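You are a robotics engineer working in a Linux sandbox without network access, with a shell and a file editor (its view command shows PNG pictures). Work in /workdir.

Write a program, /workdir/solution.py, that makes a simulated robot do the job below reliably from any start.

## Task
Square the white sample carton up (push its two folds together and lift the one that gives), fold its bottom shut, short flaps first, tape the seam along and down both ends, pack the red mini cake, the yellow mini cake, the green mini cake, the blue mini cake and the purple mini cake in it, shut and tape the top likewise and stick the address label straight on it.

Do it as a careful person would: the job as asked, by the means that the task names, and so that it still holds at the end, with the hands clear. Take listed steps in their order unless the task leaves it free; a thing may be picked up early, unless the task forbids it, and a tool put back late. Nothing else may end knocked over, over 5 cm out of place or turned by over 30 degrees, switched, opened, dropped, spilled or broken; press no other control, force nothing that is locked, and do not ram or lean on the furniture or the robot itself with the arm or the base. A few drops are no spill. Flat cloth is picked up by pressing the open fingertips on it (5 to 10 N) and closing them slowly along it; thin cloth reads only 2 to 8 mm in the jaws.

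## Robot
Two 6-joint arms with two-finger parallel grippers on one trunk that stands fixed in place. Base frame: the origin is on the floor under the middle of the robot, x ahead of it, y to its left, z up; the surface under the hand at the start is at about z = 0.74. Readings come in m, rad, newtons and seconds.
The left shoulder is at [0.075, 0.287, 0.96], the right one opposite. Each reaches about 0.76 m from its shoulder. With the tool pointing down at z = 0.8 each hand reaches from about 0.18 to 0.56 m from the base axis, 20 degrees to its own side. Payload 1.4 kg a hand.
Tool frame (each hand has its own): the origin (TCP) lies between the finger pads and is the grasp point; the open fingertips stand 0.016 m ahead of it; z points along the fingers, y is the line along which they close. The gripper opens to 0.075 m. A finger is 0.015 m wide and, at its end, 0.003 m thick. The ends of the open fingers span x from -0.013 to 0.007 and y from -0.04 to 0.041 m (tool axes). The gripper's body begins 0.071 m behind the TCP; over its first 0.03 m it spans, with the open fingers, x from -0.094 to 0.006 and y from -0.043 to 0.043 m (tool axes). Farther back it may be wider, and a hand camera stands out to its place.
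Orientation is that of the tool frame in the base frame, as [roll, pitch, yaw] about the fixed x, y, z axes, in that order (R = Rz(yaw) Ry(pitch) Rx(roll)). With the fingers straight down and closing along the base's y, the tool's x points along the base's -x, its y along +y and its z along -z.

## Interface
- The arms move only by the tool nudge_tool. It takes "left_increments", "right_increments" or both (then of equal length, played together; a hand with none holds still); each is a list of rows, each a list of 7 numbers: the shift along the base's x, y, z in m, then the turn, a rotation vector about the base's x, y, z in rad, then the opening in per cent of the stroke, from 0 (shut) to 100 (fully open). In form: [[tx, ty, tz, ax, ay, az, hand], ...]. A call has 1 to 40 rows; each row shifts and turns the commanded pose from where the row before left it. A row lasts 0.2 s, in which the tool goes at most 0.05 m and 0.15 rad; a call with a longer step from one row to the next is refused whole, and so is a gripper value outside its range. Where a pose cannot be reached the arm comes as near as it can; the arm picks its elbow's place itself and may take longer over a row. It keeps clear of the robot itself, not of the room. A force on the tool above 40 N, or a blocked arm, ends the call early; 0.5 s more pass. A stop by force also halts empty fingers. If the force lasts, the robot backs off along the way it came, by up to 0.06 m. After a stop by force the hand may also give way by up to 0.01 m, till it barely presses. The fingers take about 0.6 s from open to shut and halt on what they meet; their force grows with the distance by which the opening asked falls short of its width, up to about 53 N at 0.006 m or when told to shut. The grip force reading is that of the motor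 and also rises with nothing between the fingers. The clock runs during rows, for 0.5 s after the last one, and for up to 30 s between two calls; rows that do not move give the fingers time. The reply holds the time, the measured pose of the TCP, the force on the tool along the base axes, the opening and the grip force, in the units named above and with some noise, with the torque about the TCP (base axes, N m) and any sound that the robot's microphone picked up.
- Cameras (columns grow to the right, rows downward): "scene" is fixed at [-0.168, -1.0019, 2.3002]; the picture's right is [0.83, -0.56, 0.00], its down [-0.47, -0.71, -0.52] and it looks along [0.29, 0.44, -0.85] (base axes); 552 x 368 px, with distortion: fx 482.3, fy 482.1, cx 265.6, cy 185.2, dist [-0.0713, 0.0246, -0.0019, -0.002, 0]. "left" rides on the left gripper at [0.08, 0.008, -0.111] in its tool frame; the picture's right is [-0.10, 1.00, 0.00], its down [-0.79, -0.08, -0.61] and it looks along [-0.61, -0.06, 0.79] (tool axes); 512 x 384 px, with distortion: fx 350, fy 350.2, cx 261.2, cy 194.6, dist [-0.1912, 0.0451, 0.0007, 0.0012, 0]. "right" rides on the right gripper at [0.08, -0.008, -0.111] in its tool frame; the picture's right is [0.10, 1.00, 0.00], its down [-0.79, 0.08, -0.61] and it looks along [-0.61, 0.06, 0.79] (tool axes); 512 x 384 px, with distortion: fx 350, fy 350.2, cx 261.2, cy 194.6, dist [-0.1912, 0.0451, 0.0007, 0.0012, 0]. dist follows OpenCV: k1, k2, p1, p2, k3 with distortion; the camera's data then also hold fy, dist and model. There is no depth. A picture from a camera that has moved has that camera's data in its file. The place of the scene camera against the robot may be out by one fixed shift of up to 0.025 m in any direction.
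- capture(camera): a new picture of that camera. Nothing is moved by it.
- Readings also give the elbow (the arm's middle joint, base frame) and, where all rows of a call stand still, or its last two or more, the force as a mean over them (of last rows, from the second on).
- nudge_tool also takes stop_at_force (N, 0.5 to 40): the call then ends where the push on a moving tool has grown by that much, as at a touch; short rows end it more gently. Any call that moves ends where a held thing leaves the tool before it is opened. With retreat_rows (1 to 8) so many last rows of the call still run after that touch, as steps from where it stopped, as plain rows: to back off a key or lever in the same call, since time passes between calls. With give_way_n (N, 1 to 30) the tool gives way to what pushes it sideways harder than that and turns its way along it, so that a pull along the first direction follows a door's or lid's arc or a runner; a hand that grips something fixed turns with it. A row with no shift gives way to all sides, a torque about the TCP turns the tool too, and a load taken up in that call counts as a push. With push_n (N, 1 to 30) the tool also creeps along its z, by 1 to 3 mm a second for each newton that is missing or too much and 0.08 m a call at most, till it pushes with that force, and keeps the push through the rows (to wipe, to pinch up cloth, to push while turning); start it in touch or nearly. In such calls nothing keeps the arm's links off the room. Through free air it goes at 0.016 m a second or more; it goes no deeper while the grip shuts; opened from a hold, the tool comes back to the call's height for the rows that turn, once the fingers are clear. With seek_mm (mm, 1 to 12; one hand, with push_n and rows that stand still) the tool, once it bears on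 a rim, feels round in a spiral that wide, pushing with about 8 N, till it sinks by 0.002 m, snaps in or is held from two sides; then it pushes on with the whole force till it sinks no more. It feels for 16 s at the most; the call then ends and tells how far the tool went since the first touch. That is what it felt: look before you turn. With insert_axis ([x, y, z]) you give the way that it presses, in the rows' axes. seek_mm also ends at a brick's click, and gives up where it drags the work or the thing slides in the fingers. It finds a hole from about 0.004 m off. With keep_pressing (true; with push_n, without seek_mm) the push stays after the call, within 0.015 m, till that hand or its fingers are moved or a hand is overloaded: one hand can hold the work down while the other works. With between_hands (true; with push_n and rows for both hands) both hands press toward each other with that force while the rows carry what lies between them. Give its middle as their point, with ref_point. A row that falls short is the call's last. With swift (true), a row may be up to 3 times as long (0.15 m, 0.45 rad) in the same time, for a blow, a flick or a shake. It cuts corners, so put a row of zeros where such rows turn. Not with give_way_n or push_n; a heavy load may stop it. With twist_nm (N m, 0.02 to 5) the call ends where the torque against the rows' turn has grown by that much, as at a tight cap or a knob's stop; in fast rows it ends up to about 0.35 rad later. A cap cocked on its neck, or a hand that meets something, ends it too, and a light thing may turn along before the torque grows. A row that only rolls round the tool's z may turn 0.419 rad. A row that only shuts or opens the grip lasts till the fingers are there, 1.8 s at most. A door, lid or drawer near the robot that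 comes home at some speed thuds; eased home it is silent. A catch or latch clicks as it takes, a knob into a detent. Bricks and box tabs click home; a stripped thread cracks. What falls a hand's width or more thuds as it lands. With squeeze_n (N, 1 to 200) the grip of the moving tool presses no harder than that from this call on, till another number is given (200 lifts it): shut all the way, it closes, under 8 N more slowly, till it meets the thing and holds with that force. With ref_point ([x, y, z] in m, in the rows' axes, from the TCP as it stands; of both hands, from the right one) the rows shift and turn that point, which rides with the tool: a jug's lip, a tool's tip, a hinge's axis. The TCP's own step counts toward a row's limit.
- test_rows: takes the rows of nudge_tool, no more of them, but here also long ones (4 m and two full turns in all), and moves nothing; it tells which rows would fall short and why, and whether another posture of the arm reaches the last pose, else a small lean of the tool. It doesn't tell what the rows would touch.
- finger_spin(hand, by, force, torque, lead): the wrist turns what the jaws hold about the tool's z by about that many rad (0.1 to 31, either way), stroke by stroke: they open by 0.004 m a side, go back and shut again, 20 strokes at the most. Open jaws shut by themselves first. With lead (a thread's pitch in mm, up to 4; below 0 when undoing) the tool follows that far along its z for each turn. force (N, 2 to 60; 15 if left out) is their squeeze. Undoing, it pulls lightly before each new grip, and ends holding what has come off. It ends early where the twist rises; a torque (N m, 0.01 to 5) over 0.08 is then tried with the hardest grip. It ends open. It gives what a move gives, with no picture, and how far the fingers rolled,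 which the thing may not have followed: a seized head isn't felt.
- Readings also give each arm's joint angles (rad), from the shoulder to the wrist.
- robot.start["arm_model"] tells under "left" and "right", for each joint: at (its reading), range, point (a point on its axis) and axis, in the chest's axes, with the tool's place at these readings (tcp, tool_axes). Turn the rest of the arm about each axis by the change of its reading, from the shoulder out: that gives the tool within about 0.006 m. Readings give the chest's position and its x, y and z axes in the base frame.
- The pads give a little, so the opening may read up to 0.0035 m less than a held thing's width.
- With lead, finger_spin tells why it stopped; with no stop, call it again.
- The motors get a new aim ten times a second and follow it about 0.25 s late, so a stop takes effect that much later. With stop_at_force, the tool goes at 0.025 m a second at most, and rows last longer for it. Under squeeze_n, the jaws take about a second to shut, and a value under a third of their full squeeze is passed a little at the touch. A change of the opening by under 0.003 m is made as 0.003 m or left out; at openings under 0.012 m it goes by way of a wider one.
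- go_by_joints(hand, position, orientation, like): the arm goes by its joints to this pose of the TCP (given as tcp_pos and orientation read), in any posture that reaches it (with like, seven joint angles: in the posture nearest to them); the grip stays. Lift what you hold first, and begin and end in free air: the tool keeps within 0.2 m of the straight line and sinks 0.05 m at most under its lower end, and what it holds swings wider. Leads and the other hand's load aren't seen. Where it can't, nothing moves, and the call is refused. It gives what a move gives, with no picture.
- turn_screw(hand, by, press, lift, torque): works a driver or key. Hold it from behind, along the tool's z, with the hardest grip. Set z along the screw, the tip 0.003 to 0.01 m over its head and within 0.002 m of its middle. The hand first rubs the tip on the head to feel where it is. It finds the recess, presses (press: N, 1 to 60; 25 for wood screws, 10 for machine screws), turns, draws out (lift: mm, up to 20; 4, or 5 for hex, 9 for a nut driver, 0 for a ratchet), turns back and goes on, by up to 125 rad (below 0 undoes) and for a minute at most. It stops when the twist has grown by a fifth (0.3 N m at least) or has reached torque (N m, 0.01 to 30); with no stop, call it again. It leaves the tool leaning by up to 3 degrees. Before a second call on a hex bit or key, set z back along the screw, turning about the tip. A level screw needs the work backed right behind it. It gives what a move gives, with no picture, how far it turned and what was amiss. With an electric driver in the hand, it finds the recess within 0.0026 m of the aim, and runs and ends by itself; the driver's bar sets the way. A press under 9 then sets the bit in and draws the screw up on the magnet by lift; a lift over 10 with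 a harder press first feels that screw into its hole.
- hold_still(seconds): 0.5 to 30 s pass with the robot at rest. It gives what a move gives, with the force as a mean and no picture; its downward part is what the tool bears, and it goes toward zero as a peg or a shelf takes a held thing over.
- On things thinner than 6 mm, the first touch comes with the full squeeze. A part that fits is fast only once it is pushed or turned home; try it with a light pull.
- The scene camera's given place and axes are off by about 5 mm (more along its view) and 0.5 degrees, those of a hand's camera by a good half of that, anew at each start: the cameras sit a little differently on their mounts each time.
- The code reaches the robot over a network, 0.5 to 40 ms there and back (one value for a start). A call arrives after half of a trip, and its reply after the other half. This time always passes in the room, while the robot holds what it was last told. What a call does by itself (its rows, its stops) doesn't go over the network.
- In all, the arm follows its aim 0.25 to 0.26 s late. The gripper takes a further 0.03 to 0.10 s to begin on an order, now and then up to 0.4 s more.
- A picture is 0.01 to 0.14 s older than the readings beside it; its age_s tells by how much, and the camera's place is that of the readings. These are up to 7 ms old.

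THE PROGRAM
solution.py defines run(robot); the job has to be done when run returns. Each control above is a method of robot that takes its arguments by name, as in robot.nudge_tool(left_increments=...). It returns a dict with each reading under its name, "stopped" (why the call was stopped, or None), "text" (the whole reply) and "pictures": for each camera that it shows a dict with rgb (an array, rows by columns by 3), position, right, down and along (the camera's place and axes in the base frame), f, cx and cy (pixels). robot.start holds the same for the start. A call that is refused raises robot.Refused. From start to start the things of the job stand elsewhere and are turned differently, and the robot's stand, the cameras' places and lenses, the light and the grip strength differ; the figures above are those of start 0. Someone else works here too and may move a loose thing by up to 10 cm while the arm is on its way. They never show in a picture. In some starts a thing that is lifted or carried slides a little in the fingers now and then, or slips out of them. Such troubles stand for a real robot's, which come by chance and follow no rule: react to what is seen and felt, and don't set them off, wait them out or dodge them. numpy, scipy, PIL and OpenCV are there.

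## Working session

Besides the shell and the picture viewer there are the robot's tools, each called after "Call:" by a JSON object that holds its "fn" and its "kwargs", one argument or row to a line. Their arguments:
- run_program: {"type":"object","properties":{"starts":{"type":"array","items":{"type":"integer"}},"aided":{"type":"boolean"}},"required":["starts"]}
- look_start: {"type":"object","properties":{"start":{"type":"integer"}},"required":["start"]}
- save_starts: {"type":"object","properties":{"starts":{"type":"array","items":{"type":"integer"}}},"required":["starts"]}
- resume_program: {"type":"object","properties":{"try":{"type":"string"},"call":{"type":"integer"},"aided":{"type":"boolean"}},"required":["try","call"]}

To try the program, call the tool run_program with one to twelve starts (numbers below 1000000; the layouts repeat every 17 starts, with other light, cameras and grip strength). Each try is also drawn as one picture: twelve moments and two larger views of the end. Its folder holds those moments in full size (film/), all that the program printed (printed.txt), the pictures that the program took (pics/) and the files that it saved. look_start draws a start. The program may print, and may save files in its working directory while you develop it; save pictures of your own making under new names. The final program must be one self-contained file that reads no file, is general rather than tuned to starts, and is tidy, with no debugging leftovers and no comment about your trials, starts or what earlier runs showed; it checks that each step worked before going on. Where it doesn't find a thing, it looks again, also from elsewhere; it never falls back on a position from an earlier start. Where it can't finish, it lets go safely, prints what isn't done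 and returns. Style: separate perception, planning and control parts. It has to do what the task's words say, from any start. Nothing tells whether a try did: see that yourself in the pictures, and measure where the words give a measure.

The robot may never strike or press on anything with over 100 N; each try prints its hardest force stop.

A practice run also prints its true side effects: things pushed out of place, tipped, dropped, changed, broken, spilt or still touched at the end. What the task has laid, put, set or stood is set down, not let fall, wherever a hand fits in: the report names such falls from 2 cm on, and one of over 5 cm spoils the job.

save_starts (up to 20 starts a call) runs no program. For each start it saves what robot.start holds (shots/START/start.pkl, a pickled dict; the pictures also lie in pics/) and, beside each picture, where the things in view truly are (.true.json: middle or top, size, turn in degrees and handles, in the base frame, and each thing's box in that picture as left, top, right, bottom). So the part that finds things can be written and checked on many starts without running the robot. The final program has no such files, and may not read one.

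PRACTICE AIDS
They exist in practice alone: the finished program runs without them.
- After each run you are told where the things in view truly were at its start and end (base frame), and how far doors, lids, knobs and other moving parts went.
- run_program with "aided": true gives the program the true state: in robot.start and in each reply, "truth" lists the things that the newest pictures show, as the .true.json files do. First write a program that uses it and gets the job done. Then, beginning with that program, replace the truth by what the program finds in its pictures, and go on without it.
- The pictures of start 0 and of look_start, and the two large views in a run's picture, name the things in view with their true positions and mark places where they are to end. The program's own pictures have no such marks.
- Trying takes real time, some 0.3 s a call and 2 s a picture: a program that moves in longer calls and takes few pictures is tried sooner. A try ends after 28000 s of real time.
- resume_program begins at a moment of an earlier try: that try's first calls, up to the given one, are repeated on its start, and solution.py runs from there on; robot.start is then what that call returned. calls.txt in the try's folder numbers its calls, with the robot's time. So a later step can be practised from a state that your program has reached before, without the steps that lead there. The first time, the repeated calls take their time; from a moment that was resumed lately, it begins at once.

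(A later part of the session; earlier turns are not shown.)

```bash
cd /workdir/dev; cat plans.py; cat lab.py lab2.py dry.py stub.py rec.py sl.sh
```

```text
from mover import *


# =====================================================================================
# Planning: the motions of each step
# =====================================================================================
STEEP = ATTITUDES[ATTITUDES[:, 2, 2] < -0.75]


def plan_view(arms, hand, target, direction, distance=0.42):
    """A pose from which the hand's camera looks at the target, as nearly as can be along the direction."""
    sight = unit(vec(-0.47, -0.046 * SIDE[hand], 0.88))
    options = []
    for reach in (distance, distance - 0.07):
        poses = poses_at([target], ATTITUDES, vec(0.08, 0, -0.111) + reach * sight)[0]
        options.append(poses[ATTITUDES @ sight @ unit(direction) > 0.6])
    poses = np.concatenate(options)
    merits = arms.merits(hand, poses, STROKE, alone=False, ends=0) - 0.1
    other, radii = arms.spheres(OTHER[hand], arms.aimed(OTHER[hand]))
    eyes = poses[:, :3, 3] + poses[:, :3, :3] @ vec(0.08, 0, -0.111)
    line = eyes[:, None] + np.linspace(0.1, 0.7, 7)[:, None] * (target - eyes)[:, None]
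    hidden = np.clip(0.05 - gaps_between((line, np.zeros(7)), (other, radii)), 0, 0.1)
    swing = np.abs(arms.model[hand].rough_joints(poses) - arms.posture(hand)).max(1)
    liking = 0.4 * poses[:, :3, :3] @ sight @ unit(direction) - 0.025 * swing - 2 * hidden + 0.3 * np.linalg.norm(eyes - target, axis=1)
    return best(poses, merits, "look", 0.2, np.where(merits > 0, liking, -9))


def plan_drag(arms, carton, goal, spots):
    """Closed fingertips on spots of the carton's upper side, and their paths as they take it to the goal."""
    cartons = [carton.moved_to(between(carton.T, goal, part)) for part in np.linspace(0, 1, 4)]
    poses = {hand: poses_at([c.at(*spot) for c in cartons], STEEP) for hand, spot in spots.items()}
    merits = {hand: [np.minimum(arms.merits(hand, row, 0, ("carton", "fixed"), c.blocks() + TRUNK, ends=4), -0.62 - STEEP[:, 2, 2])
                     for row, c in zip(poses[hand], cartons)] for hand in spots}
    if len(spots) == 2:
        return smoothest_pair(arms, poses, merits, 0)
    path, merit = smoothest(poses["right"], merits["right"])
    return {"right": path}, merit


def fold_tool(hand, carton, point, tilt):
    """The closed fingertips at a point beside the flat carton, the tool leaning away from it."""
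    u = unit(carton.T[:3, 0] * vec(1, 1, 0))
    return placed(frame(SIDE[hand] * u * np.sin(tilt * DEG) - EZ * np.cos(tilt * DEG), x=cross(u, EZ)), TIP, point)


def plan_stand_up(arms, carton, place, yaw, foot):
    """The right hand's path as it holds the upper flap and rolls the lying carton onto its far end, which is `foot`
    from the middle. Returns the pose that meets the flap, the path, its merit and the carton at the end."""
    corner, apex = vec(0, -(WIDTH + CARD) / 2, -foot), np.arctan2(foot + 0.05, 0.175)
    first, last = azimuth(carton.T[:3, 0]), tf(on_table(place, yaw), (0, corner[1], 0))
    start = tf(pose((*carton.T[:2, 3], TABLE_Z - corner[1]), lying(first)), corner)
    tips = np.r_[np.linspace(0, apex, 5), np.linspace(apex, PI / 2, 5)[1:]]
    cartons = [carton.moved_to(placed(lying(first + (yaw - first) * part) @ rx(-tip), corner, start + (last - start) * part))
               for tip, part in zip(tips, np.minimum(1, tips / apex))]
    slopes = np.arange(0, 125, 5) * DEG
    grips = np.array([pose((0, side, 0.065), frame(vec(0, np.sin(slant * DEG), -np.cos(slant * DEG)), y=flip * EX))
                      for side in (-0.04, 0, 0.04) for slant in range(-45, 46, 15) for flip in (1, -1)])
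    merits = np.full((len(tips), len(grips), len(slopes)), -1.0)
    for row, c, tip in zip(merits, cartons, tips):
        lead = np.interp(tip, [0, apex, PI / 2], [0, 18 * DEG, -25 * DEG])
        fit = (slopes - tip > lead - 1e-6) & (slopes - tip < (31 if tip == 0 else 46) * DEG)
        flaps = np.array([c.flap(FAR_FLAP, tip - slope) for slope in slopes[fit]])
        row[:, fit] = arms.merits("right", flaps[None] @ grips[:, None], 0.02, ("carton",), c.blocks((FAR_FLAP,)), ends=6)
    k, chosen, merit = roomiest(merits, 6)
    path = [c.flap(FAR_FLAP, tip - slopes[j]) @ grips[k] for c, tip, j in zip(cartons, tips, chosen)]
    return pose((carton.flap(FAR_FLAP) @ grips[k])[:3, 3], path[0][:3, :3]), path, merit, cartons[-1]


def plan_lay_down(arms, carton, ahead=0.08):
    """Both hands' paths as they hold the upside-down carton by its end walls and lay it on its far wall."""
    axis, R = vec(0, -0.065, -0.028), carton.T[:3, :3]
    way = [(carton.at(*axis) + rise * EZ + part * ahead * R[:, 1], tip * DEG)
           for rise, part, tip in ((0, 0, 0), (0.045, 0.25, 20), (0.09, 0.4, 55), (0.092, 0.4, 75), (0.05, 1, 90))]
    cartons = [carton.moved_to(placed(R @ rx(-tip), axis, point)) for point, tip in way]
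    poses, merits = {}, {}
    for hand, side in SIDE.items():
        attitudes = cone(side * R[:, 0], (15, 25, 33))
        poses[hand] = np.array([poses_at([point - side * END * R[:, 0]], attitudes @ rz(-side * tip))[0] for point, tip in way])
        merits[hand] = np.min([arms.merits(hand, row, 0, ("carton",), c.blocks(), ends=4) for row, c in zip(poses[hand], cartons)], 0)
        merits[hand] = np.minimum(merits[hand], attitudes[:, :, 2] @ R[:, 0] * side - 0.6)
    return (*best_pair(arms, poses, merits, 0), cartons[-1])


class Fold:
    """A closed fingertip that turns a flap through some angles (degrees), at a distance from its crease and to a side."""

    def __init__(self, carton, key, angles, distance=0.062, side=0.0, face=1):
        self.carton, self.key, self.angles, self.face = carton, key, angles, face
        self.spot, self.path = vec(face * (CARD / 2 + 0.003), side, distance), None

    def point(self, angle):
        return tf(self.carton.flap(self.key, angle * DEG), self.spot)

    def inward(self, angle):
        return -self.face * self.carton.flap(self.key, angle * DEG)[:3, 0]

    def choices(self, arms, hand, facing, alone=True, also=()):
        """Poses by (angle, attitude) and their merits; the tool has to face the flap that well at the last angle."""
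        poses = poses_at([self.point(angle) for angle in self.angles], ATTITUDES)
        merits = [arms.merits(hand, row, 0, ("carton",), self.carton.folded({key: angle * DEG for key in (self.key, *also)}).blocks(), alone)
                  for row, angle in zip(poses, self.angles)]
        merits[-1] = np.minimum(merits[-1], ATTITUDES[:, :, 2] @ self.inward(self.angles[-1]) - facing)
        return poses, merits

    def pose(self, angle):
        return placed(along(self.path, self.angles)(angle)[:3, :3], TIP, self.point(angle))

    def steps(self, first, last, force=0.0):
        return [Step(self.pose(angle), force * self.inward(angle)) for angle in np.linspace(first, last, 5)]


def plan_spread(arms, carton, angle):
    """A fingertip inside each long flap; they bend them outward together."""
    options = []
    for side, keys in itertools.product((-0.04, 0.0), ((FAR_FLAP, NEAR_FLAP), (NEAR_FLAP, FAR_FLAP))):
        folds = {hand: Fold(carton, key, (25, 0, angle / 2, angle), 0.064, -side * key[2], -1) for hand, key in zip(SIDE, keys)}
        choices = {hand: fold.choices(arms, hand, -0.1) for hand, fold in folds.items()}
        for hand, (_, merits) in choices.items():
            merits[0] = arms.merits(hand, choices[hand][0][0], 0, ("carton",), carton.blocks())
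        paths, merit = smoothest_pair(arms, *({hand: choices[hand][k] for hand in SIDE} for k in (0, 1)), 0, turn=0.3)
        for hand in SIDE:
            folds[hand].path = paths[hand]
        options.append((folds, merit))
        if merit > 0.15:
            break
    return best(*zip(*options), "spread the long flaps")


def plan_squeeze(arms, carton, angles):
    """Steps of the open right hand, by angle: one finger folds the right flap in, then both squeeze it toward its wall."""
    hinge = carton.hinge(*RIGHT_FLAP)
    tips = [tf(pose(R=ry(-angle * DEG)), (CARD / 2 + 0.003, 0, 0.058)) for angle in angles]
    widths = [max(0.056 * (angle < 90), 0.011 - 0.005 * (angle > 140) - tip[0]) for tip, angle in zip(tips, angles)]
    manners = list(itertools.product(np.arange(-0.03, 0.031, 0.015), np.arange(-20, 31, 10) * DEG, (1, -1)))
    poses = np.array([[hinge @ placed(frame(vec(0, np.sin(lean), -np.cos(lean)), y=flip * EX), TIP, tip + vec(width / 2 + 0.0015, side, 0))
                       for side, lean, flip in manners] for tip, width in zip(tips, widths)])
    touched = [carton.flap(key) for key in (NEAR_FLAP, FAR_FLAP)]
    touched = [Block(T, (-CARD / 2, CARD / 2), (-LENGTH / 2, LENGTH / 2), (0, FLAP)) for T in touched]
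    merits = np.min([arms.merits("right", row, width, ("carton",), touched) for row, width in zip(poses, widths)], 0)
    k = best(range(len(manners)), merits, "fold the right flap", 0.25, [-0.05 * abs(lean) - 0.5 * abs(side) for side, lean, _ in manners])
    return {angle: Step(row[k], opening=width) for angle, row, width in zip(angles, poses, widths)}


def plan_roll(arms, stages):
    """The left hand's grip on the left end of a long flap, for stages (carton, flap). Returns it in the flap's frame."""
    carton, key = stages[0]
    grips = np.array([pose((0, key[2] * (LENGTH / 2 - 0.02), distance), frame(vec(0, -key[2] * np.cos(slant), -np.sin(slant)), y=flip * EX))
                      for slant in np.arange(-10, 55, 5) * DEG for distance in (0.05, 0.06) for flip in (1, -1)])
    merits = [arms.merits("left", c.flap(key) @ grips, 0.004, ("carton",), c.blocks((key,))) for c, _ in stages]
    merits += [arms.merits("left", c.flap(key) @ grips @ pose((0, 0, -0.05)), 0.03, ("carton",), c.blocks((key,))) for c in (carton, stages[-1][0])]
    return best(grips, np.min(merits, 0), "take a long flap", 0.25, 0.002 * np.sum(merits, 0))


def plan_press(arms, hand, carton, spots, opening=0.0, beside=None, what="press on the carton", alone=True):
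    """Fingertips that press on the shut carton at one of the spots; open ones stand astride the seam."""
    u, v, up = carton.T[:3, :3].T
    attitudes = ATTITUDES[ATTITUDES[:, 2, 2] < -0.55]
    if opening:
        attitudes = np.array([frame(u * np.sin(lean) - up * np.cos(lean), y=flip * v) for lean in np.arange(-30, 60, 5) * DEG for flip in (1, -1)])
    poses = poses_at([carton.at(x, y, TOP + 0.002) for x, y in spots], attitudes).reshape(-1, 4, 4)
    top = [Block(carton.T, (-END, END), (-WIDTH / 2, WIDTH / 2), (-TOP, TOP))]
    merits = np.minimum(*(arms.merits(hand, T, opening, ("carton",), top, alone, ends=4) for T in (poses, pose(0.05 * EZ) @ poses)))
    if beside is not None:
        merits = kept_apart(arms, hand, poses, merits, opening, beside)
    return best(poses, merits, what, 0.25, -0.03 * poses[:, 2, 2])


def gun_grip(slant, along_handle, flip):
    return pose((along_handle, 0.032, -0.007), frame(vec(np.sin(slant * DEG), 0, -np.cos(slant * DEG)), x=flip * EX))


TAPING_GRIP = gun_grip(12, -0.188, 1)
CARRYING_GRIPS = np.array([TAPING_GRIP] + [gun_grip(slant, along_handle, -1) for slant, along_handle in ((10, -0.215), (25, -0.2), (40, -0.195))])


def gun_merits(arms, gun, grips):
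    poses = gun.T @ grips
    return np.minimum(*(arms.merits("right", T, 0.045, ("gun", "fixed"), gun.blocks()[:2] + TRUNK) for T in (poses, pose(0.06 * EZ) @ poses)))


def gun_upright(carton, x, z, raised):
    """The gun with its roller at (x, z) on the seam's plane, rolling toward -x, the handle raised so many degrees from that way."""
    ahead = -unit(carton.T[:3, 0] * vec(1, 1, 0))
    return pose(carton.at(x, 0, z), frame(cross(EZ, ahead), x=-np.cos(raised * DEG) * ahead - np.sin(raised * DEG) * EZ))


def cake_grips(tilts, yaws):
    """Poses of the tool in a cake's frame: the fingers close level, and the tool tilts about that line."""
    return np.array([pose((0, 0, 0.029), rz(yaw * DEG) @ ry(tilt * DEG) @ FINGERS_DOWN) for tilt in tilts for yaw in yaws])


CAKE_OPENING, CAKE_TILTS, CAKE_YAWS = 0.075, (-50, -40, -30, -20, -10, 0, 10, 20), range(0, 360, 15)


def cake_merits(arms, hand, name, T):
    """Merits by (tilt, yaw) of the grips on a cake that stands at T."""
    poses = T @ cake_grips(CAKE_TILTS, CAKE_YAWS)
    table = np.minimum(*(arms.merits(hand, P, CAKE_OPENING, (name,), ends=0) * 1.5 for P in (pose(0.008 * EZ) @ poses, pose(0.06 * EZ) @ poses)))
    return table.reshape(len(CAKE_TILTS), -1)


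def plan_packing(arms, name, carton, spot):
    """For each tilt of the grip, the right hand's roomiest way to set a cake down on a spot in the carton: poses and merits."""
    base = carton.T @ pose((*spot, CARD / 2 - SHORT_HEIGHT / 2))
    leans = (0, -8, 8, -15, 15)
    grips = cake_grips(CAKE_TILTS, CAKE_YAWS)
    poses = np.array([[base @ turned(shifted(grip, Cake.RADIUS * abs(np.sin(lean * DEG)) * EZ), expm(cross(grip[:3, 1], EZ) * lean * DEG), (0, 0, 0.02))
                       for lean in leans] for grip in grips])
    walls = [block for key, block in zip(range(99), carton.blocks([key for key in carton.flaps if key[0] == -1]))]
    merits = np.min([arms.merits("right", pose(rise * EZ) @ poses, 0.066, ("carton", name), walls, ends=0) for rise in (0.004, 0.04, 0.09, 0.14, 0.2)], 0)
    merits = (np.minimum(merits, 0.25) - 0.003 * np.abs(leans)).reshape(len(CAKE_TILTS), -1)
    return poses.reshape(len(CAKE_TILTS), -1, 4, 4)[np.arange(len(merits)), merits.argmax(1)], merits.max(1)


LABEL_GRIPS = np.array([pose((0.001 - Feeder.LABEL[0] / 2, 0, 0), frame(rz(skew * DEG) @ ry(pitch * DEG) @ EX, y=flip * EZ))
                        for skew in (0, -15, 15, -30, 30) for pitch in (20, 30) for flip in (1, -1)])


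def label_on(carton, back=0.0, height=0.0, pitch=0.0):
    """The frame of the label as it is brought onto the middle of the carton's top, held at its left end."""
    half = Feeder.LABEL[0] / 2
    return carton.T @ pose((-half - 0.015 - back, 0, TOP + height), ry(pitch * DEG)) @ pose((half, 0, 0))
"""dev harness: recording, truth, checkpoints"""
import pickle, json, os, sys, traceback
from survey import *
from rec import Rec, rundir, load
np.set_printoptions(precision=3,suppress=True,linewidth=200)
LOG=[None]
def log(*a):
    if LOG[0] is None: LOG[0]=open('log.txt','w')
    print(*a,file=LOG[0],flush=True)
class Lab(Rec):
    def __init__(s,robot):
        s.truth={}; s.cakes=[]; super().__init__(robot)
    def dump(s,name,kw,r):
        super().dump(name,kw,r)
        for l in r.get('text','').split('\n'):
            if l and not l.startswith(('left_','right_','time','chest','taken','stops so far')) and 'joints allow' not in l: log('TEXT',s.n,l)
        ck=[t for t in r.get('truth',[]) if t['name']=='mini cake']
        if ck: s.cakes=ck
        s.now={t['name'].replace('white sample ','').replace('carton ',''):t for t in r.get('truth',[])}
        s.truth.update(s.now)
    def angles(s):
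        return ' '.join('%s=%.1f'%(''.join(w[0] if w!='back' else 'k' for w in k.split()),t['now']) for k,t in sorted(s.now.items()) if 'now' in t and (t['now']!=0 or 'wall' in k))
    def state(s):
        c=s.now.get('carton',{})
        return '[%d] %s %s yaw %s tilt %s'%(s.n,s.angles(),c.get('centre'),c.get('yaw'),c.get('tilt'))
def save(name,arms,**extra):
    r=arms.robot
    pickle.dump(dict(n=r.n,model=arms.model,aim=arms.aim,goal=arms.goal,truth=r.truth,cakes=r.cakes,reading={k:v for k,v in arms.reading.items() if k!='pictures'},extra=extra),open('ck_%s.pkl'%name,'wb'))
    print('ck',name,r.n); log('ck',name,r.n)
def restore(robot,run,name):
    r=Lab(robot)
    if name=='survey':
        a=Arms(r); v,sc,m=pickle.load(open(rundir(run)+'/survey.pkl','rb')); a.aim={h:forward(h,PARK[h]) for h in SIDE}; a.adopt(m); r.n=51
        for _,_,_,x in load(run)[:53]:
            r.truth.update({t['name'].replace('white sample ','').replace('carton ',''):t for t in x.get('truth',[])})
        return r,a,{}
    d=pickle.load(open(rundir(run)+'/ck_%s.pkl'%name,'rb'))
    class Stub: start=d['reading']
    a=Arms(Stub); a.robot=r; a.model,a.aim,a.goal=d['model'],d['aim'],d['goal']; r.n=d['n']; r.truth={**d['truth'],**r.truth}; r.cakes=d['cakes']
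    return r,a,d['extra']
def tip(T): return tf(T,TIP)
def camera_pose(arms,hand,eye,target,up):
    """tool pose that puts the camera at eye looking at target"""
    s=SIDE[hand]; C=pose((.08,.008*s,-.111),frame(vec(-.61,-.06*s,.79),x=vec(-.1*s,1,0)))
    return pose(eye,frame(np.asarray(target)-eye,y=up))@inv(C)
def aim_camera(arms,hand,eye,target):
    c=[camera_pose(arms,hand,np.asarray(eye,float),np.asarray(target,float),expm(unit(np.asarray(target)-eye)*a)@vec(.3,.2,1)) for a in np.arange(0,6.28,.2)]
    T=max(c,key=arms.model[hand].margin); return T,arms.model[hand].margin(T)
def shot(arms,hand,eye,target,views):
    T,m=aim_camera(arms,hand,eye,target)
    if m<.02: log('no view',eye,m); return
    arms.jump(hand,arms.model[hand].joints_for(T)); arms.rest(); views.append(arms.look(hand)); pickle.dump(views,open('views.pkl','wb'))
from lab import *
from mover import *
def mover(robot,run,name):
    r,a,extra=restore(robot,run,name)
    a.__class__=Mover; a.things=extra.get('things') or {"fixed": TRUNK + [TABLE]}; a.held=extra.get('held') or {hand: np.zeros((0, 4)) for hand in SIDE}
    if 'things' not in extra:
        import layouts
        _,cakes=layouts.truth(int(run.split('_')[1]))
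        for k,c in enumerate(cakes): a.things['cake%d'%k]=[upright_block(c['centre'],(.025,.025),.04)]
        x=r.truth['label feeder']; a.things['feeder']=[upright_block(x['centre'],(.06,.085),.078,x['yaw']*DEG)]
        x=r.truth['red tape gun']; a.things['gun']=[upright_block(x['centre'],(.155,.063),.06,x['yaw']*DEG)]
    return r,a,extra
def keep(name,arms,**extra): save(name,arms,things=arms.things,held=arms.held,**extra)
def true_carton(r):
    """frame with z toward the top end; flaps' angles"""
    n=r.now; P=[];Q=[]
    loc={'left':-EX,'right':EX,'front':EY,'back':-EY}
    for k,t in n.items():
        w=k.split()
        if k=='carton': P.append(EY*(.085+.00175)); Q.append(t['centre'])
        elif w[-1]=='flap':
            ax=w[0] in('front','back'); P.append(loc[w[0]]*(.08675 if ax else .12175)+EZ*(1 if w[1]=='top' else -1)*(.0505 if ax else .047)); Q.append(t['pivot'])
        elif w[-1]=='wall': P.append(loc[w[0]]*((.085 if w[0]=='back' else .12)+.00175)); Q.append(t['centre'])
    P,Q=np.array(P),np.array(Q); R=Rotation.align_vectors(Q-Q.mean(0),P-P.mean(0))[0].as_matrix()
    c=Carton(pose(Q.mean(0)-R@P.mean(0),R))
    for k,t in r.truth.items():
        w=k.split()
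        if w[-1]=='flap': c.flaps[(1 if w[1]=='top' else -1,int(w[0] in('front','back')),int(loc[w[0]].sum()))]=t['now']*DEG
    return c
def upended(c,up=EZ):
    """same carton with z up and x to the right"""
    sz=1 if c.T[:3,2]@up>0 else -1; sx=1 if c.T[1,0]<0 else -1; s=(sx,sx*sz,sz)
    return Carton(c.T@pose(R=np.diag(s).astype(float)),{(e*sz,a,d*s[a]):v for (e,a,d),v in c.flaps.items()})
def cstate(r):
    c=true_carton(r); return '[%d] %s c=%s yaw %.0f z=%s'%(r.n,r.angles(),c.T[:3,3],azimuth(c.T[:3,0])/DEG,c.T[:3,2].round(2))
def why(arms,hand,poses,opening=None,without=(),touching=None):
    m=arms.model[hand]; qs=[m.joints_for(T) for T in poses]
    Q=np.array(qs); M=np.minimum(Q-JOINT_LOW,JOINT_HIGH-Q); M[:,2]=np.minimum(M[:,2],.6*(Q[:,2]-ELBOW_STRAIGHT-.2))
    k,j=np.unravel_index(M.argmin(),M.shape); out='J%d@%d %.2f(q=%.2f)'%(j+1,k,M.min(),Q[k,j])
    C,R=arm_balls(m,Q,arms.shape(hand,opening)[6:]); worst=[]
    for name,t in arms.things.items():
        if name in without: continue
        D=np.min([b.distance(C)-R for b in (t.blocks() if hasattr(t,'blocks') else t)],0); k,j=np.unravel_index(D.argmin(),D.shape); worst.append((D.min(),name,k,j+6))
    if touching:
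        D=np.array([np.min([b.distance(C[k])-R for b in bl],0) for k,bl in enumerate(touching)]); k,j=np.unravel_index(D.argmin(),D.shape); worst.append((D.min(),'touch',k,j+6))
    return out+' '+' '.join('%s@%d ball%d %.0fmm'%(n,k,j,1000*d) for d,n,k,j in sorted(worst)[:2])
"""dry run of a dev program against an ideal robot: finds unreachable poses before a real run"""
import sys, importlib, os, pickle
from lab import *
def first(run):
    al=load(run); return al[1][0]-1
class Dry:
    class Refused(Exception): pass
    def __init__(s,run,call):
        al=load(run); rec=al[:1]+al[1:][:call-first(run)]
        s.r={k:v for x in rec for k,v in x[3].items()}; s.pics={}
        for x in load('6_3')[:53]+rec: s.pics.update(x[3].get('pictures',{}))
        s.r['pictures']=s.pics; s.start=s.r; s.t=0
        s.T={h:forward(h,np.delete(s.r[h+'_joint angles'],2)) for h in SIDE}
    def reply(s):
        r=dict(s.r); r['stopped']=None; r['text']=''
        for h in SIDE:
            q=inverse(h,s.T[h])
            if q is not None:
                r[h+'_joint angles']=np.insert(q,2,0); r[h+'_tcp_pos']=s.T[h][:3,3]; r[h+'_orientation']=Rotation.from_matrix(s.T[h][:3,:3]).as_euler('xyz')
        return r
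    def nudge_tool(s,**k):
        n=0
        for h in SIDE:
            for row in k.get(h+'_increments',[]):
                assert norm(row[:3])<=.05 and norm(row[3:6])<=.15, row
                s.T[h]=moved(s.T[h],np.array(row[:6]))
            n=max(n,len(k.get(h+'_increments',[])))
        s.t+=n*.2+.5; return s.reply()
    def go_by_joints(s,hand,position,orientation,like=None):
        s.T[hand]=pose(position,Rotation.from_euler('xyz',orientation).as_matrix()); s.t+=2; return s.reply()
    def hold_still(s,seconds): s.t+=seconds; return s.reply()
    def capture(s,camera): return s.reply()
os.makedirs('/workdir/tmp/dry',exist_ok=True); os.chdir('/workdir/tmp/dry')
d=Dry(sys.argv[2],int(sys.argv[3])); importlib.import_module(sys.argv[1]).run(d); print('dry ok, %.0f s'%d.t)
from lab2 import *
class R0: start=pickle.load(open('/workdir/shots/3/start.pkl','rb'))
arms=Mover(R0)
def att(T):
    z=T[:3,2]; a=azimuth(z); p=np.arcsin(-z[2]); R=(rz(a)@ry(p-PI/2)@FINGERS_DOWN).T@T[:3,:3]
    return tuple(round(x/DEG) for x in (a,p,azimuth(R[:,0])))
def carried(T,b): return np.c_[tf(T,b[:,:3]),b[:,3]]
import pickle, numpy as np, os
class Rec:
    """dev wrapper: records all calls"""
    def __init__(s,robot):
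        s.r=robot; s.start=robot.start; s.Refused=robot.Refused; s.n=0
        s.f=open('rec.pkl','wb'); s.dump('start',{},robot.start)
    def dump(s,name,kw,r):
        pickle.dump((s.n,name,kw,r),s.f); s.f.flush()
    def __getattr__(s,name):
        def f(**kw):
            s.n+=1
            r=getattr(s.r,name)(**kw); s.dump(name,kw,r); return r
        return f
def rundir(run):
    import glob
    run=str(run); a,_,b=run.partition('_')
    return sorted(glob.glob(f'/workdir/runs/{int(a):03d}_'+(f'start{b}' if b else '*')))[0]
def load(run):
    out=[]
    with open(rundir(run)+'/rec.pkl','rb') as f:
        while True:
            try: out.append(pickle.load(f))
            except (EOFError,pickle.UnpicklingError): break
    return out
#!/bin/bash
# short log
sed 's/array//g; s/np.float64//g; s/kw=[0-9.]* //; s/rw=[0-9.]* //; s/  */ /g; s/\[ /[/g; s/(\[/[/g; s/\])/]/g' /workdir/runs/$(printf %03d $1)_start${2:-*}/log.txt | cut -c1-${3:-190}
```

```bash
cd /workdir/dev/old/exp; for f in exp4 exp5 exp14 exp15; do echo "#### $f"; cat $f.py; done
```

```text
#### exp4
from lab import *
def run(robot):
    r,arms,_=restore(robot,'6_3','survey')
    c=r.truth['carton']; u=heading(c['yaw']*DEG); v=cross(EZ,u); o=vec(*c['centre'][:2],TABLE_Z)
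    P=lambda a,b,z: o+a*u+b*v+z*EZ
    def hand(h,tilt,at,x):
        z=-EZ*np.cos(tilt)+SIDE[h]*u*np.sin(tilt)
        return placed(frame(z,x=x),TIP,at)
    L=lambda a,z,t: hand('left',t*DEG,P(a,0,z),-v)
    R=lambda a,z,t: hand('right',t*DEG,P(a,0,z),-v)
    arms.swing({'left':[arms.model['left'].joints_for(L(-.135,.07,30))],'right':[arms.model['right'].joints_for(R(.305,.07,10))]},opening={'left':0,'right':0})
    def show(tag):
        log(tag,r.state(),*[((tip(f(h))-o)@np.c_[u,v,EZ]*1000).round(1) for h in SIDE for f in (arms.where,)],[round(np.arcsin(arms.where(h)[:3,2]@u)/DEG) for h in SIDE],arms.pushing('left').round(1),arms.pushing('right').round(1))
    tl=32
    arms.follow({'left':[Step(L(-.130,0,tl),-2*EZ)],'right':[Step(R(.303,0,25),-2*EZ)]}); arms.look('scene'); show('down')
    arms.look('left')
    for tr,z in ((25,.005),(25,.007),(25,.009),(25,.011),(5,.009),(5,.011),(5,0)):
      try:
        arms.go('right',R(.303,z,tr)); arms.settle({'right':R(.298,z,tr)},.0007,4); A=arms.aimed('right'); show(('at',tr,z))
        for F in (3,12,25):
            arms.follow({'left':[Step(L(-.125,0,tl),F*u-2*EZ)],'right':[Step(shifted(A,.008*-u),-F*u)]},speed=.03); show((tl,tr,F))
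        for dz in (.007,.02):
            arms.follow({'right':[Step(shifted(A,.008*-u+dz*EZ),-F*u)]},speed=.03); show(('lift',dz))
        arms.look('right')
        if r.now.get('left wall',{}).get('now',0)>4 or r.now.get('right wall',{}).get('now',0)>4: break
        arms.follow({'right':[Step(shifted(A,.008*-u),-F*u)]})
        arms.follow({'left':[Step(L(-.125,0,tl),-2*EZ)],'right':[A]})
      except Failure as e: log(e)
    save('up',arms)
#### exp5
from lab import *
def run(robot):
    r,arms,_=restore(robot,'12_3','up')
    u=heading(-90*DEG); v=cross(EZ,u); o=vec(.374,-.226,TABLE_Z)
    P=lambda a,b,z: o+a*u+b*v+z*EZ
    def hand(h,tilt,at,x):
        z=-EZ*np.cos(tilt)+SIDE[h]*u*np.sin(tilt)
        return placed(frame(z,x=x),TIP,at)
    L=lambda a,z,t: hand('left',t*DEG,P(a,0,z),-v)
    R=lambda a,z,t: hand('right',t*DEG,P(a,0,z),-v)
    def show(tag):
        log(tag,r.state(),*[((tip(f(h))-o)@np.c_[u,v,EZ]*1000).round(1) for h in SIDE for f in (arms.where,)],arms.pushing('right').round(1))
    arms.look('scene'); show('start')
    def arc(th,F,tilt=15):
        t=th*DEG; arms.go('right',Step(R(.123+.172*np.cos(t),.003+.172*np.sin(t),tilt),F*unit(-EZ-.15*u)),speed=.05); show((th,F))
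    arc(112,8,25)
    arms.go('left',L(-.15,.03,32),L(-.22,.12,32),L(-.35,.15,32))
    arms.look('scene')
    for top,hold in ((128,.5),(128,20),(145,.5)):
        for th in np.arange(116,top+1,4): arc(th,6)
        arc(top,6); arms.rest(hold); show('held')
        for th in np.arange(top-4,101,-4): arc(th,2)
        arc(104,6)
    save('over',arms)
    for th in (100,95,90,85,80,75,70,65,60): arc(th,0,25)
    arms.go('right',shifted(arms.aimed('right'),.03*EZ)); arms.rest(1); show('free'); arms.rest(20); show('20s')
    arms.look('scene')
    save('free',arms)
#### exp14
from lab2 import *
KEY=(1,1,1)
def stand_up(arms,r,c,place,yawe,foot,h='right'):
    u=unit(c.T[:3,0]*vec(1,1,0))*np.sign(-c.T[1,0]); yaw=azimuth(u)
    lying=lambda yaw: np.c_[heading(yaw),EZ,-heading(yaw+PI/2)]
    corner=vec(0,-.0885,-foot); apex=np.arctan2(foot+.05,.175)
    p0=vec(*c.T[:2,3],.8285)+lying(yaw)@corner; p1=vec(*place,.74)-heading(yawe+PI/2)*.0885
    th=np.r_[np.linspace(0,apex,5),np.linspace(apex,PI/2,5)[1:]]; t=np.minimum(1,th/apex)
    B=[placed(lying(yaw+(yawe-yaw)*k)@rx(-a),corner,p0+(p1-p0)*k) for a,k in zip(th,t)]
    es=np.arange(0,125,5)*DEG; manners=[(s,p,f) for s in (-.04,0,.04) for p in range(-45,46,15) for f in (1,-1)]
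    G=np.array([pose((CARD/2,s,.065),frame(vec(0,np.sin(p*DEG),-np.cos(p*DEG)),y=f*EX)) for s,p,f in manners]); M=[]
    for b,a in zip(B,th):
        c=Carton(b); F=np.array([c.flap(KEY,a-e) for e in es])
        lead=np.interp(a,[0,apex,PI/2],[0,18*DEG,-25*DEG]); ok=(es-a>=lead-1e-6)&(es-a<=(30 if a==0 else 45)*DEG+1e-6)
        m=np.full((len(G),len(es)),-1.); m[:,ok]=arms.merits(h,F[None,ok]@G[:,None],.02,('carton',),c.blocks((KEY,))); M.append(m)
    k,idx,m=roomiest(np.array(M),6); log(m,manners[k],es[idx]/DEG)
    P=[Carton(b).flap(KEY,a-es[i])@G[k] for b,a,i in zip(B,th,idx)]
    def show(tag):
        arms.look('scene'); c=true_carton(r); log(tag,cstate(r),'theta %.0f'%(np.arcsin(abs(c.T[2,2]))/DEG),'tcp',(tf(inv(c.flap((-1,1,-1))),arms.where(h)[:3,3])*1000).round(),arms.width(h),arms.pushing(h).round(1))
    at=pose((Carton(B[0]).flap(KEY,0)@G[k])[:3,3],P[0][:3,:3])
    arms.travel(h,at@pose((0,0,-.065)),.05); arms.go(h,at,speed=.06); arms.settle({h:at}); show('at')
    arms.go(h,Step(moved(at,.5*difference(at,P[0])),opening=.02),Step(P[0],opening=0),rest=3,speed=.05); show('shut')
    for j in range(1,len(P)):
        arms.go(h,shifted(P[j],-.004*EZ*(j>=4)),speed=.06); show((j,round(th[j]/DEG),B[j][:3,3]))
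    keep('down',arms)
    arms.grip(h,.05); show('open'); arms.go(h,P[-1]@pose((0,0,-.06)),speed=.06); show('free')
def run(robot):
    r,arms,_=mover(robot,'20_3','square'); arms.look('scene')
    c=arms.things['carton']=true_carton(r); log(cstate(r))
    stand_up(arms,r,c,(.40,-.26),-PI/2,.132)
    arms.things['carton']=upended(true_carton(r))
    keep('stood',arms)
#### exp15
from lab2 import *
def fold_plan(arms,c,axis,angles,inside=False,rho=.055):
    sides={'left':-1,'right':1} if axis==0 else {'left':1,'right':-1}
    pt=lambda h,a,up=0: tf(c.flap((1,axis,sides[h]),a*DEG),(-.003 if inside else CARD+.003,0,rho))+up*EZ
    mine=[(1,axis,s) for s in (1,-1)]; poses={};merits={}
    for h in SIDE:
        P=poses[h]=poses_at([pt(h,a) for a in angles],ATTITUDES)
        n=[c.flap((1,axis,sides[h]),a*DEG)[:3,0]*(1 if inside else -1) for a in (0,angles[-1])]
        facing=np.minimum(ATTITUDES[:,:,2]@n[0]+.4,ATTITUDES[:,:,2]@n[1]+.2)
        merits[h]=np.minimum(arms.merits(h,P,0,('carton',),c.blocks(mine)).min(0),facing)
    k,m=best_pair(arms,poses,merits,{h:0 for h in SIDE}); log('fold',m,[(merits[h][k[h]],ATTITUDES[k[h]][:,2],ATTITUDES[k[h]][:,0]) for h in SIDE])
    return lambda h,a,up=0: placed(ATTITUDES[k[h]],TIP,pt(h,a,up))
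def run(robot):
    r,arms,_=mover(robot,'29_3','stood'); arms.look('scene')
    c=arms.things['carton']=upended(true_carton(r)); log(cstate(r))
    def show(tag,look=False):
        if look: arms.look('scene')
        log(tag,cstate(r),[arms.pushing(h).round(1) for h in SIDE])
    def sweep(S,a,b,speed=.06): return arms.follow({h:[S(h,x) for x in np.linspace(a,b,5)] for h in SIDE},speed=speed)
    S=fold_plan(arms,c,1,(25,0,-40),True,.065)
    for h in ('right','left'): arms.travel(h,S(h,28,.04),0)
    sweep(S,28,10); show('in',1)
    for a in (-5,-20,-35): sweep(S,a+15,a); show(a)
    sweep(S,-35,10); arms.follow({h:[S(h,10,.04)] for h in SIDE}); show('spread',1)
    c=arms.things['carton']=upended(true_carton(r)); keep('spread',arms)
    S=fold_plan(arms,c,0,(-20,30,70,130))
    for h in ('right','left'): arms.travel(h,S(h,-30),0)
    show('near',1)
    now=-15
    for top in (45,90,125):
        for a in np.arange(max(0,top-45),top+1,15):
            sweep(S,now,a); now=a; show(a)
            if arms.pushing('left')@arms.pushing('left')>100: return
        show('top',1)
        now=max(-15,top-80); sweep(S,top,now,.08); show('back')
        arms.rest(3); show('3s',1); keep('short%d'%top,arms)
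```

```bash
cd /workdir/dev/old/exp; for f in exp18 exp19 exp20 exp23 exp26; do echo "#### $f"; cat $f.py; done; cat ../../layouts.py
```

```text
#### exp18
from exp17 import *
def att(T):
    z=T[:3,2]; a=azimuth(z); p=np.arcsin(-z[2]); R=(rz(a)@ry(p-PI/2)@FINGERS_DOWN).T@T[:3,:3]
    return tuple(round(x/DEG) for x in (a,p,azimuth(R[:,0])))
def along(path,knots):
    def f(a):
        t=np.interp(a,knots,range(len(knots))); k=min(int(t),len(knots)-2)
        return moved(path[k],difference(path[k],path[k+1])*(t-k))
    return f
def fold_plan2(arms,c,axis,angles,rhos,sides=None):
    sides=sides or ({'left':-1,'right':1} if axis==0 else {'left':1,'right':-1})
    pt=lambda h,a: tf(c.flap((1,axis,sides[h]),a*DEG),(CARD+.003,0,np.interp(a,angles,rhos)))
    poses={h:poses_at([pt(h,a) for a in angles],ATTITUDES) for h in SIDE}; merits={h:[] for h in SIDE}
    for k,a in enumerate(angles):
        b=Carton(c.T,{**c.flaps,(1,axis,1):a*DEG,(1,axis,-1):a*DEG}).blocks()
        for h in SIDE: merits[h].append(arms.merits(h,poses[h][k],0,('carton',),b,ends=2))
    P,m=smoothest_pair(arms,poses,merits,{h:0 for h in SIDE}); log('fold',m,[[att(T) for T in P[h]] for h in SIDE],[np.max(merits[h],1) for h in SIDE])
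    f={h:along(P[h],angles) for h in SIDE}
    return lambda h,a,up=0: placed(f[h](a)[:3,:3],TIP,pt(h,a)+up*EZ)
def run(robot):
    r,arms,_=mover(robot,'32_3','short'); arms.look('scene')
    c=arms.things['carton']=upended(true_carton(r)); log(cstate(r))
    def show(tag,look=False):
        if look: arms.look('scene')
        log(tag,cstate(r),[arms.pushing(h).round(1) for h in SIDE])
    def sweep(S,a,b,speed=.06): return arms.follow({h:[S(h,x) for x in np.linspace(a,b,9)] for h in SIDE},speed=speed)
    S=fold_plan2(arms,c,0,(50,90,120,145,165),(.06,.06,.055,.05,.05))
    arms.follow({h:[S(h,50)] for h in SIDE})
    fold(arms,r,c,0,S,(50,90,120,135,150,160,170,170),F=2); show('top',1)
    sweep(S,170,50); show('back',1)
    c=arms.things['carton']=upended(true_carton(r)); keep('over',arms)
    if min(c.flaps[1,0,1],c.flaps[1,0,-1])<80*DEG: return
    arms.follow({h:[shifted(arms.aimed(h),.03*EZ+.02*SIDE[h]*EY)] for h in SIDE})
    S=fold_plan2(arms,c,1,(-25,0,30,60,90,120),[.06]*6)
    for h in ('right','left'): arms.travel(h,S(h,-25),0)
    sweep(S,-25,-5); show('near',1)
    fold(arms,r,c,1,S,(-5,10,25,40)); show('40',1)
    if min(c.flaps[1,1,1] for c in [upended(true_carton(r))])<15*DEG: return
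    fold(arms,r,c,1,S,(40,55,75,90,90)); show('top',1)
    sweep(S,90,35); show('back',1)
    fold(arms,r,c,1,S,(35,70,90,100,110,120,120)); show('top',1)
    sweep(S,120,40); show('back',1); 
    arms.follow({h:[shifted(arms.aimed(h),.03*EZ+.02*SIDE[h]*EY)] for h in SIDE})
    c=arms.things['carton']=upended(true_carton(r)); keep('long',arms)
#### exp19
from exp18 import *
def roll_plan(arms,c,hand,key,angles):
    end=SIDE[hand]*key[2]
    manners=[(p,rho,f) for p in range(-10,55,5) for rho in (.035,.045,.055,.065) for f in (1,-1)]
    G=np.array([pose((0,end*(LENGTH/2-.02),rho),frame(vec(0,-end*np.cos(p*DEG),-np.sin(p*DEG)),y=f*EX)) for p,rho,f in manners])
    M=[]
    for a in angles:
        b=Carton(c.T,{**c.flaps,key:a*DEG})
        M.append(arms.merits(hand,b.flap(key)@G,.004,('carton',),b.blocks((key,)),alone=False,ends=2))
    M.append(arms.merits(hand,c.flap(key)@G@pose((0,0,-.06)),.04,('carton',),c.blocks((key,)),alone=False))
    k=np.argmax(np.min(M,0)+.001*np.sum(M,0)); log('roll',manners[k],np.array(M)[:,k])
    return lambda a: c.flap(key,a*DEG)@G[k]
def run(robot):
    r,arms,_=mover(robot,'34_3','over'); arms.look('scene')
    def see(tag,look=True):
        if look: arms.look('scene')
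        log(tag,cstate(r),[arms.pushing(h).round(1) for h in SIDE],arms.width('left'))
        arms.things['carton']=upended(true_carton(r)); return arms.things['carton']
    c=see('start')
    arms.follow({h:[shifted(arms.aimed(h),.03*EZ+.02*SIDE[h]*EY)] for h in SIDE})
    arms.travel('right',PARK['right'],.05)
    for side in (-1,1):
        key=(1,1,side); a0=c.flaps[key]/DEG; P=roll_plan(arms,c,'left',key,(a0,25,50,75))
        arms.travel('left',P(a0)@pose((0,0,-.06)),.04); arms.go('left',P(a0),speed=.06); arms.settle({'left':P(a0)}); see('at')
        arms.go('left',Step(P(a0),opening=.015),Step(P(a0),opening=0),rest=3); see('shut',0)
        for a,b in ((a0,25),(25,50),(50,70),(70,80),(80,42)):
            arms.go('left',*[Step(P(x),-2*EZ) for x in np.linspace(a,b,4)[1:]]); see(b,b==80)
        arms.go('left',Step(P(42),opening=.02),P(42)@pose((0,0,-.06))); c=see('free')
    keep('long',arms)
    P=hold_pose(arms,c,-.06,(.08,0),pitches=range(20,70,5))
    arms.travel('left',P[0],STROKE); arms.go('left',Step(P[1],-9*EZ),speed=.04); see('held')
    keep('hold',arms)
#### exp20
from exp19 import *
from exp6 import grasp,upright
def push_plan(arms,c,hand,key,angles,rho=.07,s=0,opening=0):
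    pt=lambda a: tf(c.flap(key,a*DEG),(CARD/2+.002,s,rho))
    poses=poses_at([pt(a) for a in angles],ATTITUDES); M=[]
    for a,P in zip(angles,poses):
        b=Carton(c.T,{**c.flaps,key:a*DEG})
        M.append(np.minimum(arms.merits(hand,P,opening,('carton',),b.blocks(),alone=False,ends=2),-ATTITUDES[:,:,2]@b.flap(key)[:3,0]-.6))
    P,m=smoothest(poses,M); log('push',m,[att(T) for T in P]); f=along(P,angles)
    return lambda a: placed(f(a)[:3,:3],TIP,pt(a))
def run(robot):
    r,arms,_=mover(robot,'35_3','long'); arms.look('scene')
    def see(tag,look=True):
        if look: arms.look('scene')
        log(tag,cstate(r),[arms.pushing(h).round(1) for h in SIDE],arms.width('left'))
        arms.things['carton']=upended(true_carton(r)); return arms.things['carton']
    c=see('start')
    key=(1,1,1); a0=c.flaps[key]/DEG; P=roll_plan(arms,c,'left',key,(a0,50))
    arms.travel('left',P(a0)@pose((0,0,-.06)),.025); arms.go('left',P(a0),speed=.06)
    arms.go('left',Step(P(a0),opening=0),rest=3); c=see('shut',0)
    near=(1,1,-1); S=push_plan(arms,c,'right',near,(15,35,60,90),s=.01)
    arms.travel('right',S(15),0)
    arms.go('right',S(30),*[Step(S(a),-3.5*c.flap(near,a*DEG)[:3,0]) for a in (45,60,75,90)],Step(S(90),-8*EZ),speed=.06); c=see('pushed')
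    arms.go('left',Step(P(a0),opening=.025),P(a0)@pose((0,0,-.06))); c=see('free',0)
    H=hold_pose(arms,c,-.075,(0,),pitches=range(20,60,5))[0]
    at=lambda y,z: shifted(H,y*c.T[:3,1]+z*EZ)
    arms.travel('left',at(.025,.075),STROKE)
    arms.go('left',at(.02,.05),Step(at(0,.035),-3*EZ),Step(at(0,0),-10*EZ),speed=.04); c=see('held')
    arms.go('right',S(90),shifted(S(90),.05*EZ)); c=see('alone',0)
    keep('hold',arms)
    g=r.truth['red tape gun']; G=pose(g['centre'],rz(g['yaw']*DEG))@pose((.1415,-.0505,0))
    H=grasp(25*DEG); T=G@H; com=tf(inv(H),(-.125,.045,0)); m=arms.model['right']; RP=inv(H)[:3,3]
    arms.travel('right',shifted(T,.10*EZ),.05)
    arms.go('right',T); arms.settle({'right':T})
    arms.grip('right',0,5); m.load=(.42,com); del arms.things['gun']
    arms.go('right',shifted(T,.09*EZ),speed=.05); see('gun')
    keep('gun',arms)
    for e in range(20,181,20):
        log(e,[m.margin(upright(c.at(x,0,z),-c.T[:3,0],e*DEG)@H).round(2) for x,z in ((.136,0),(.136,.06),(0,.066),(-.136,.06),(-.136,0))])
#### exp23
from exp21 import *
def run(robot):
    r,arms,_=mover(robot,'38_3','along'); c=arms.things['carton']; R=c.T[:3,:3]; s=-unit(R[:,0]*vec(1,1,0))
    bias=np.zeros(3)
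    def roller(): return tf(inv(c.T),tf(arms.where('right'),RP))
    def see(tag,look=True):
        heard=arms.reading.get('heard')
        if look: arms.look('scene')
        k=upended(true_carton(r))
        log(tag,r.n,'box',tf(inv(c.T),k.T[:3,3]),'%.0f'%(azimuth(k.T[:3,0])/DEG),k.T[:3,2].round(2),[round(k.flaps[1,1,j]/DEG) for j in (1,-1)],'roller',tf(inv(k.T),tf(arms.where('right'),RP)),'push',(R.T@arms.pushing('right',RP)).round(1),'bias',bias,heard)
    def G(x,z,e,fx=0,fz=0): return Step(upright(c.at(*(vec(x,0,z)+bias)),s,e*DEG)@H,R@vec(fx,0,fz),RP)
    def to(x,z,e,fx=0,fz=0,free=(1,1,1),look=True,speed=.05):
        arms.go('right',G(x,z,e,fx,fz),speed=speed)
        bias[:]+=.6*(vec(x,0,z)-roller())*free; see((round(x,3),round(z,3),e,fx,fz),look)
    W=X+R_; T=Z+R_
    bias[:]=(.004,.004,0); views=[]
    arms.go('left',shifted(arms.aimed('left'),-.085*EX+.02*EY))
    to(-.108,T,70,-.5,-4,(1,1,0),0); to(-.112,T,45,-.5,-2,(1,1,0),0)
    to(-W-.002,T+.002,35,-.5,0,look=0); to(-W-.003,T-.006,30,-.5,0,look=0)
    to(-W-.001,Z-.01,28,0,-.5,look=0); arms.look('left')
    to(-W,Z-.03,28,0,-.7,look=0); to(-W,Z-.05,28,0,-.7,look=0); to(-W,Z-.066,28,0,-.7); arms.look('left')
    keep('down',arms,bias=bias)
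    for e in (40,46,52,58):
        to(-W,Z-.066,e,0,-.7,(0,1,1),0)
        if 'snap' in str(arms.reading.get('heard')): break
    arms.look('left')
    to(-W-.03,Z-.066,40,0,0,(0,1,1),0); arms.look('left')
    arms.go('left',shifted(arms.aimed('left'),.05*EY-.02*EZ))
    to(-W-.04,Z+.04,70,0,0,(0,0,0),0); to(0,Z+.08,100,0,0,(0,0,0),1)
    arms.go('left',shifted(arms.aimed('left'),-.2*EY)); arms.look('left')
    keep('cut',arms,bias=bias)
#### exp26
from exp21 import *
def dab(arms,c,hand,x,opening,alone=False):
    up,u,v=c.T[:3,2],c.T[:3,0],c.T[:3,1]
    A=np.array([frame(-up*np.cos(p*DEG)+u*np.sin(p*DEG),y=f*v) for p in range(-30,55,10) for f in (1,-1)]) if opening else ATTITUDES[ATTITUDES[:,2,2]<-.75]
    P=poses_at([c.at(x,0,Z+k) for k in (.05,0)],A); m=arms.merits(hand,P,opening,('carton',),alone=alone).min(0); log('dab',m.max(),att(P[0,m.argmax()]))
    return P[1,m.argmax()]
def run(robot):
    r,arms,ex=mover(robot,'42_3','laid'); views=[]; c=arms.things['carton']; g=ex['g']
    def see(tag,cam='scene'):
        views.append(arms.look(cam)); t=r.now.get('address label',{})
        log(tag,r.n,'true',t.get('centre'),t.get('yaw'),t.get('tilt'),t.get('foot_top_z'),r.now.get('carton',{}).get('centre'),arms.pushing('left').round(1),arms.pushing('right').round(1),arms.reading.get('heard'))
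    def wield(x,z,pitch): return c.T@pose((x,0,Z+z),ry(pitch*DEG))@pose((.057,0,0))@g
    D=dab(arms,c,'right',.015,0)
    arms.travel('right',shifted(D,.05*EZ),0); arms.go('right',D,Step(D,-8*EZ),speed=.05); see('held','left')
    arms.grip('left',.014)
    for x in (-.08,-.095,-.12): arms.go('left',wield(x,.012,12),speed=.02); see(x,'left')
    arms.go('left',wield(-.14,.07,20)); see('off','left')
    arms.go('right',D,shifted(D,.06*EZ)); arms.travel('right',PARK['right']); see('alone','left')
    for x in (.035,-.015,-.04,-.062):
        D2=dab(arms,c,'left',x,.045)
        arms.travel('left',shifted(D2,.04*EZ),.045); arms.go('left',D2,Step(D2,-6*EZ),D2,shifted(D2,.04*EZ),speed=.05); see(('dab',x),'left')
    keep('stuck',arms)
    pickle.dump(views,open('views.pkl','wb'))
from lab import *
import glob
def truth(s):
    d={}; cakes={}
    for f in glob.glob(f'/workdir/shots/{s}/pics/*.true.json'):
        j=json.load(open(f)); j=j if isinstance(j,list) else j.get('things',j)
        for t in j:
            if t['name']=='mini cake': cakes[tuple(t['centre'])]=t
            else: d[t['name'].replace('white sample ','').replace('carton ','')]=t
    return d,list(cakes.values())
if __name__=='__main__':
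  ims=[]
  for s in range(17):
    st=pickle.load(open(f'/workdir/shots/{s}/start.pkl','rb')); v=View(st['pictures']['scene'])
    step=.004; g=plane_grid(pose((0,0,.745)),(0,1.0),(-.9,.5),step); im=v.sample(v.rgb,v.project(g)).copy()
    px=lambda p:(int((p[1]+.9)/step),int(p[0]/step))
    d,ck=truth(s)
    for k in np.arange(0,1,.1): cv2.line(im,px((k,-.9)),px((k,-.87)),(0,0,0)); cv2.line(im,px((k,-.01)),px((k,.01)),(0,0,0))
    for n in ('label feeder','red tape gun','carton'):
        if n in d:
            t=d[n]; a=heading(t['yaw']*DEG); b=cross(EZ,a); c=vec(*t['centre']); L,W=t['size'][:2]
            if n=='carton': c=c+.085*a; L,W=.41,.27
            cv2.polylines(im,[np.array([px(c+i*L/2*a+j*W/2*b) for i,j in ((1,1),(1,-1),(-1,-1),(-1,1))])],1,(255,0,255))
    for t in ck: cv2.circle(im,px(t['centre']),7,(0,0,255))
    for y in (.3,-.3): cv2.circle(im,px((.06,y)),5,(0,255,0),-1)
    im=im[::-1,::-1,::-1].copy(); cv2.putText(im,str(s),(3,16),0,.6,(0,255,255),2); ims.append(im)
  ims+=[ims[0]*0]*3
  cv2.imwrite('../tmp/m.png',np.vstack([np.hstack(ims[i:i+5]) for i in range(0,20,5)]))
```

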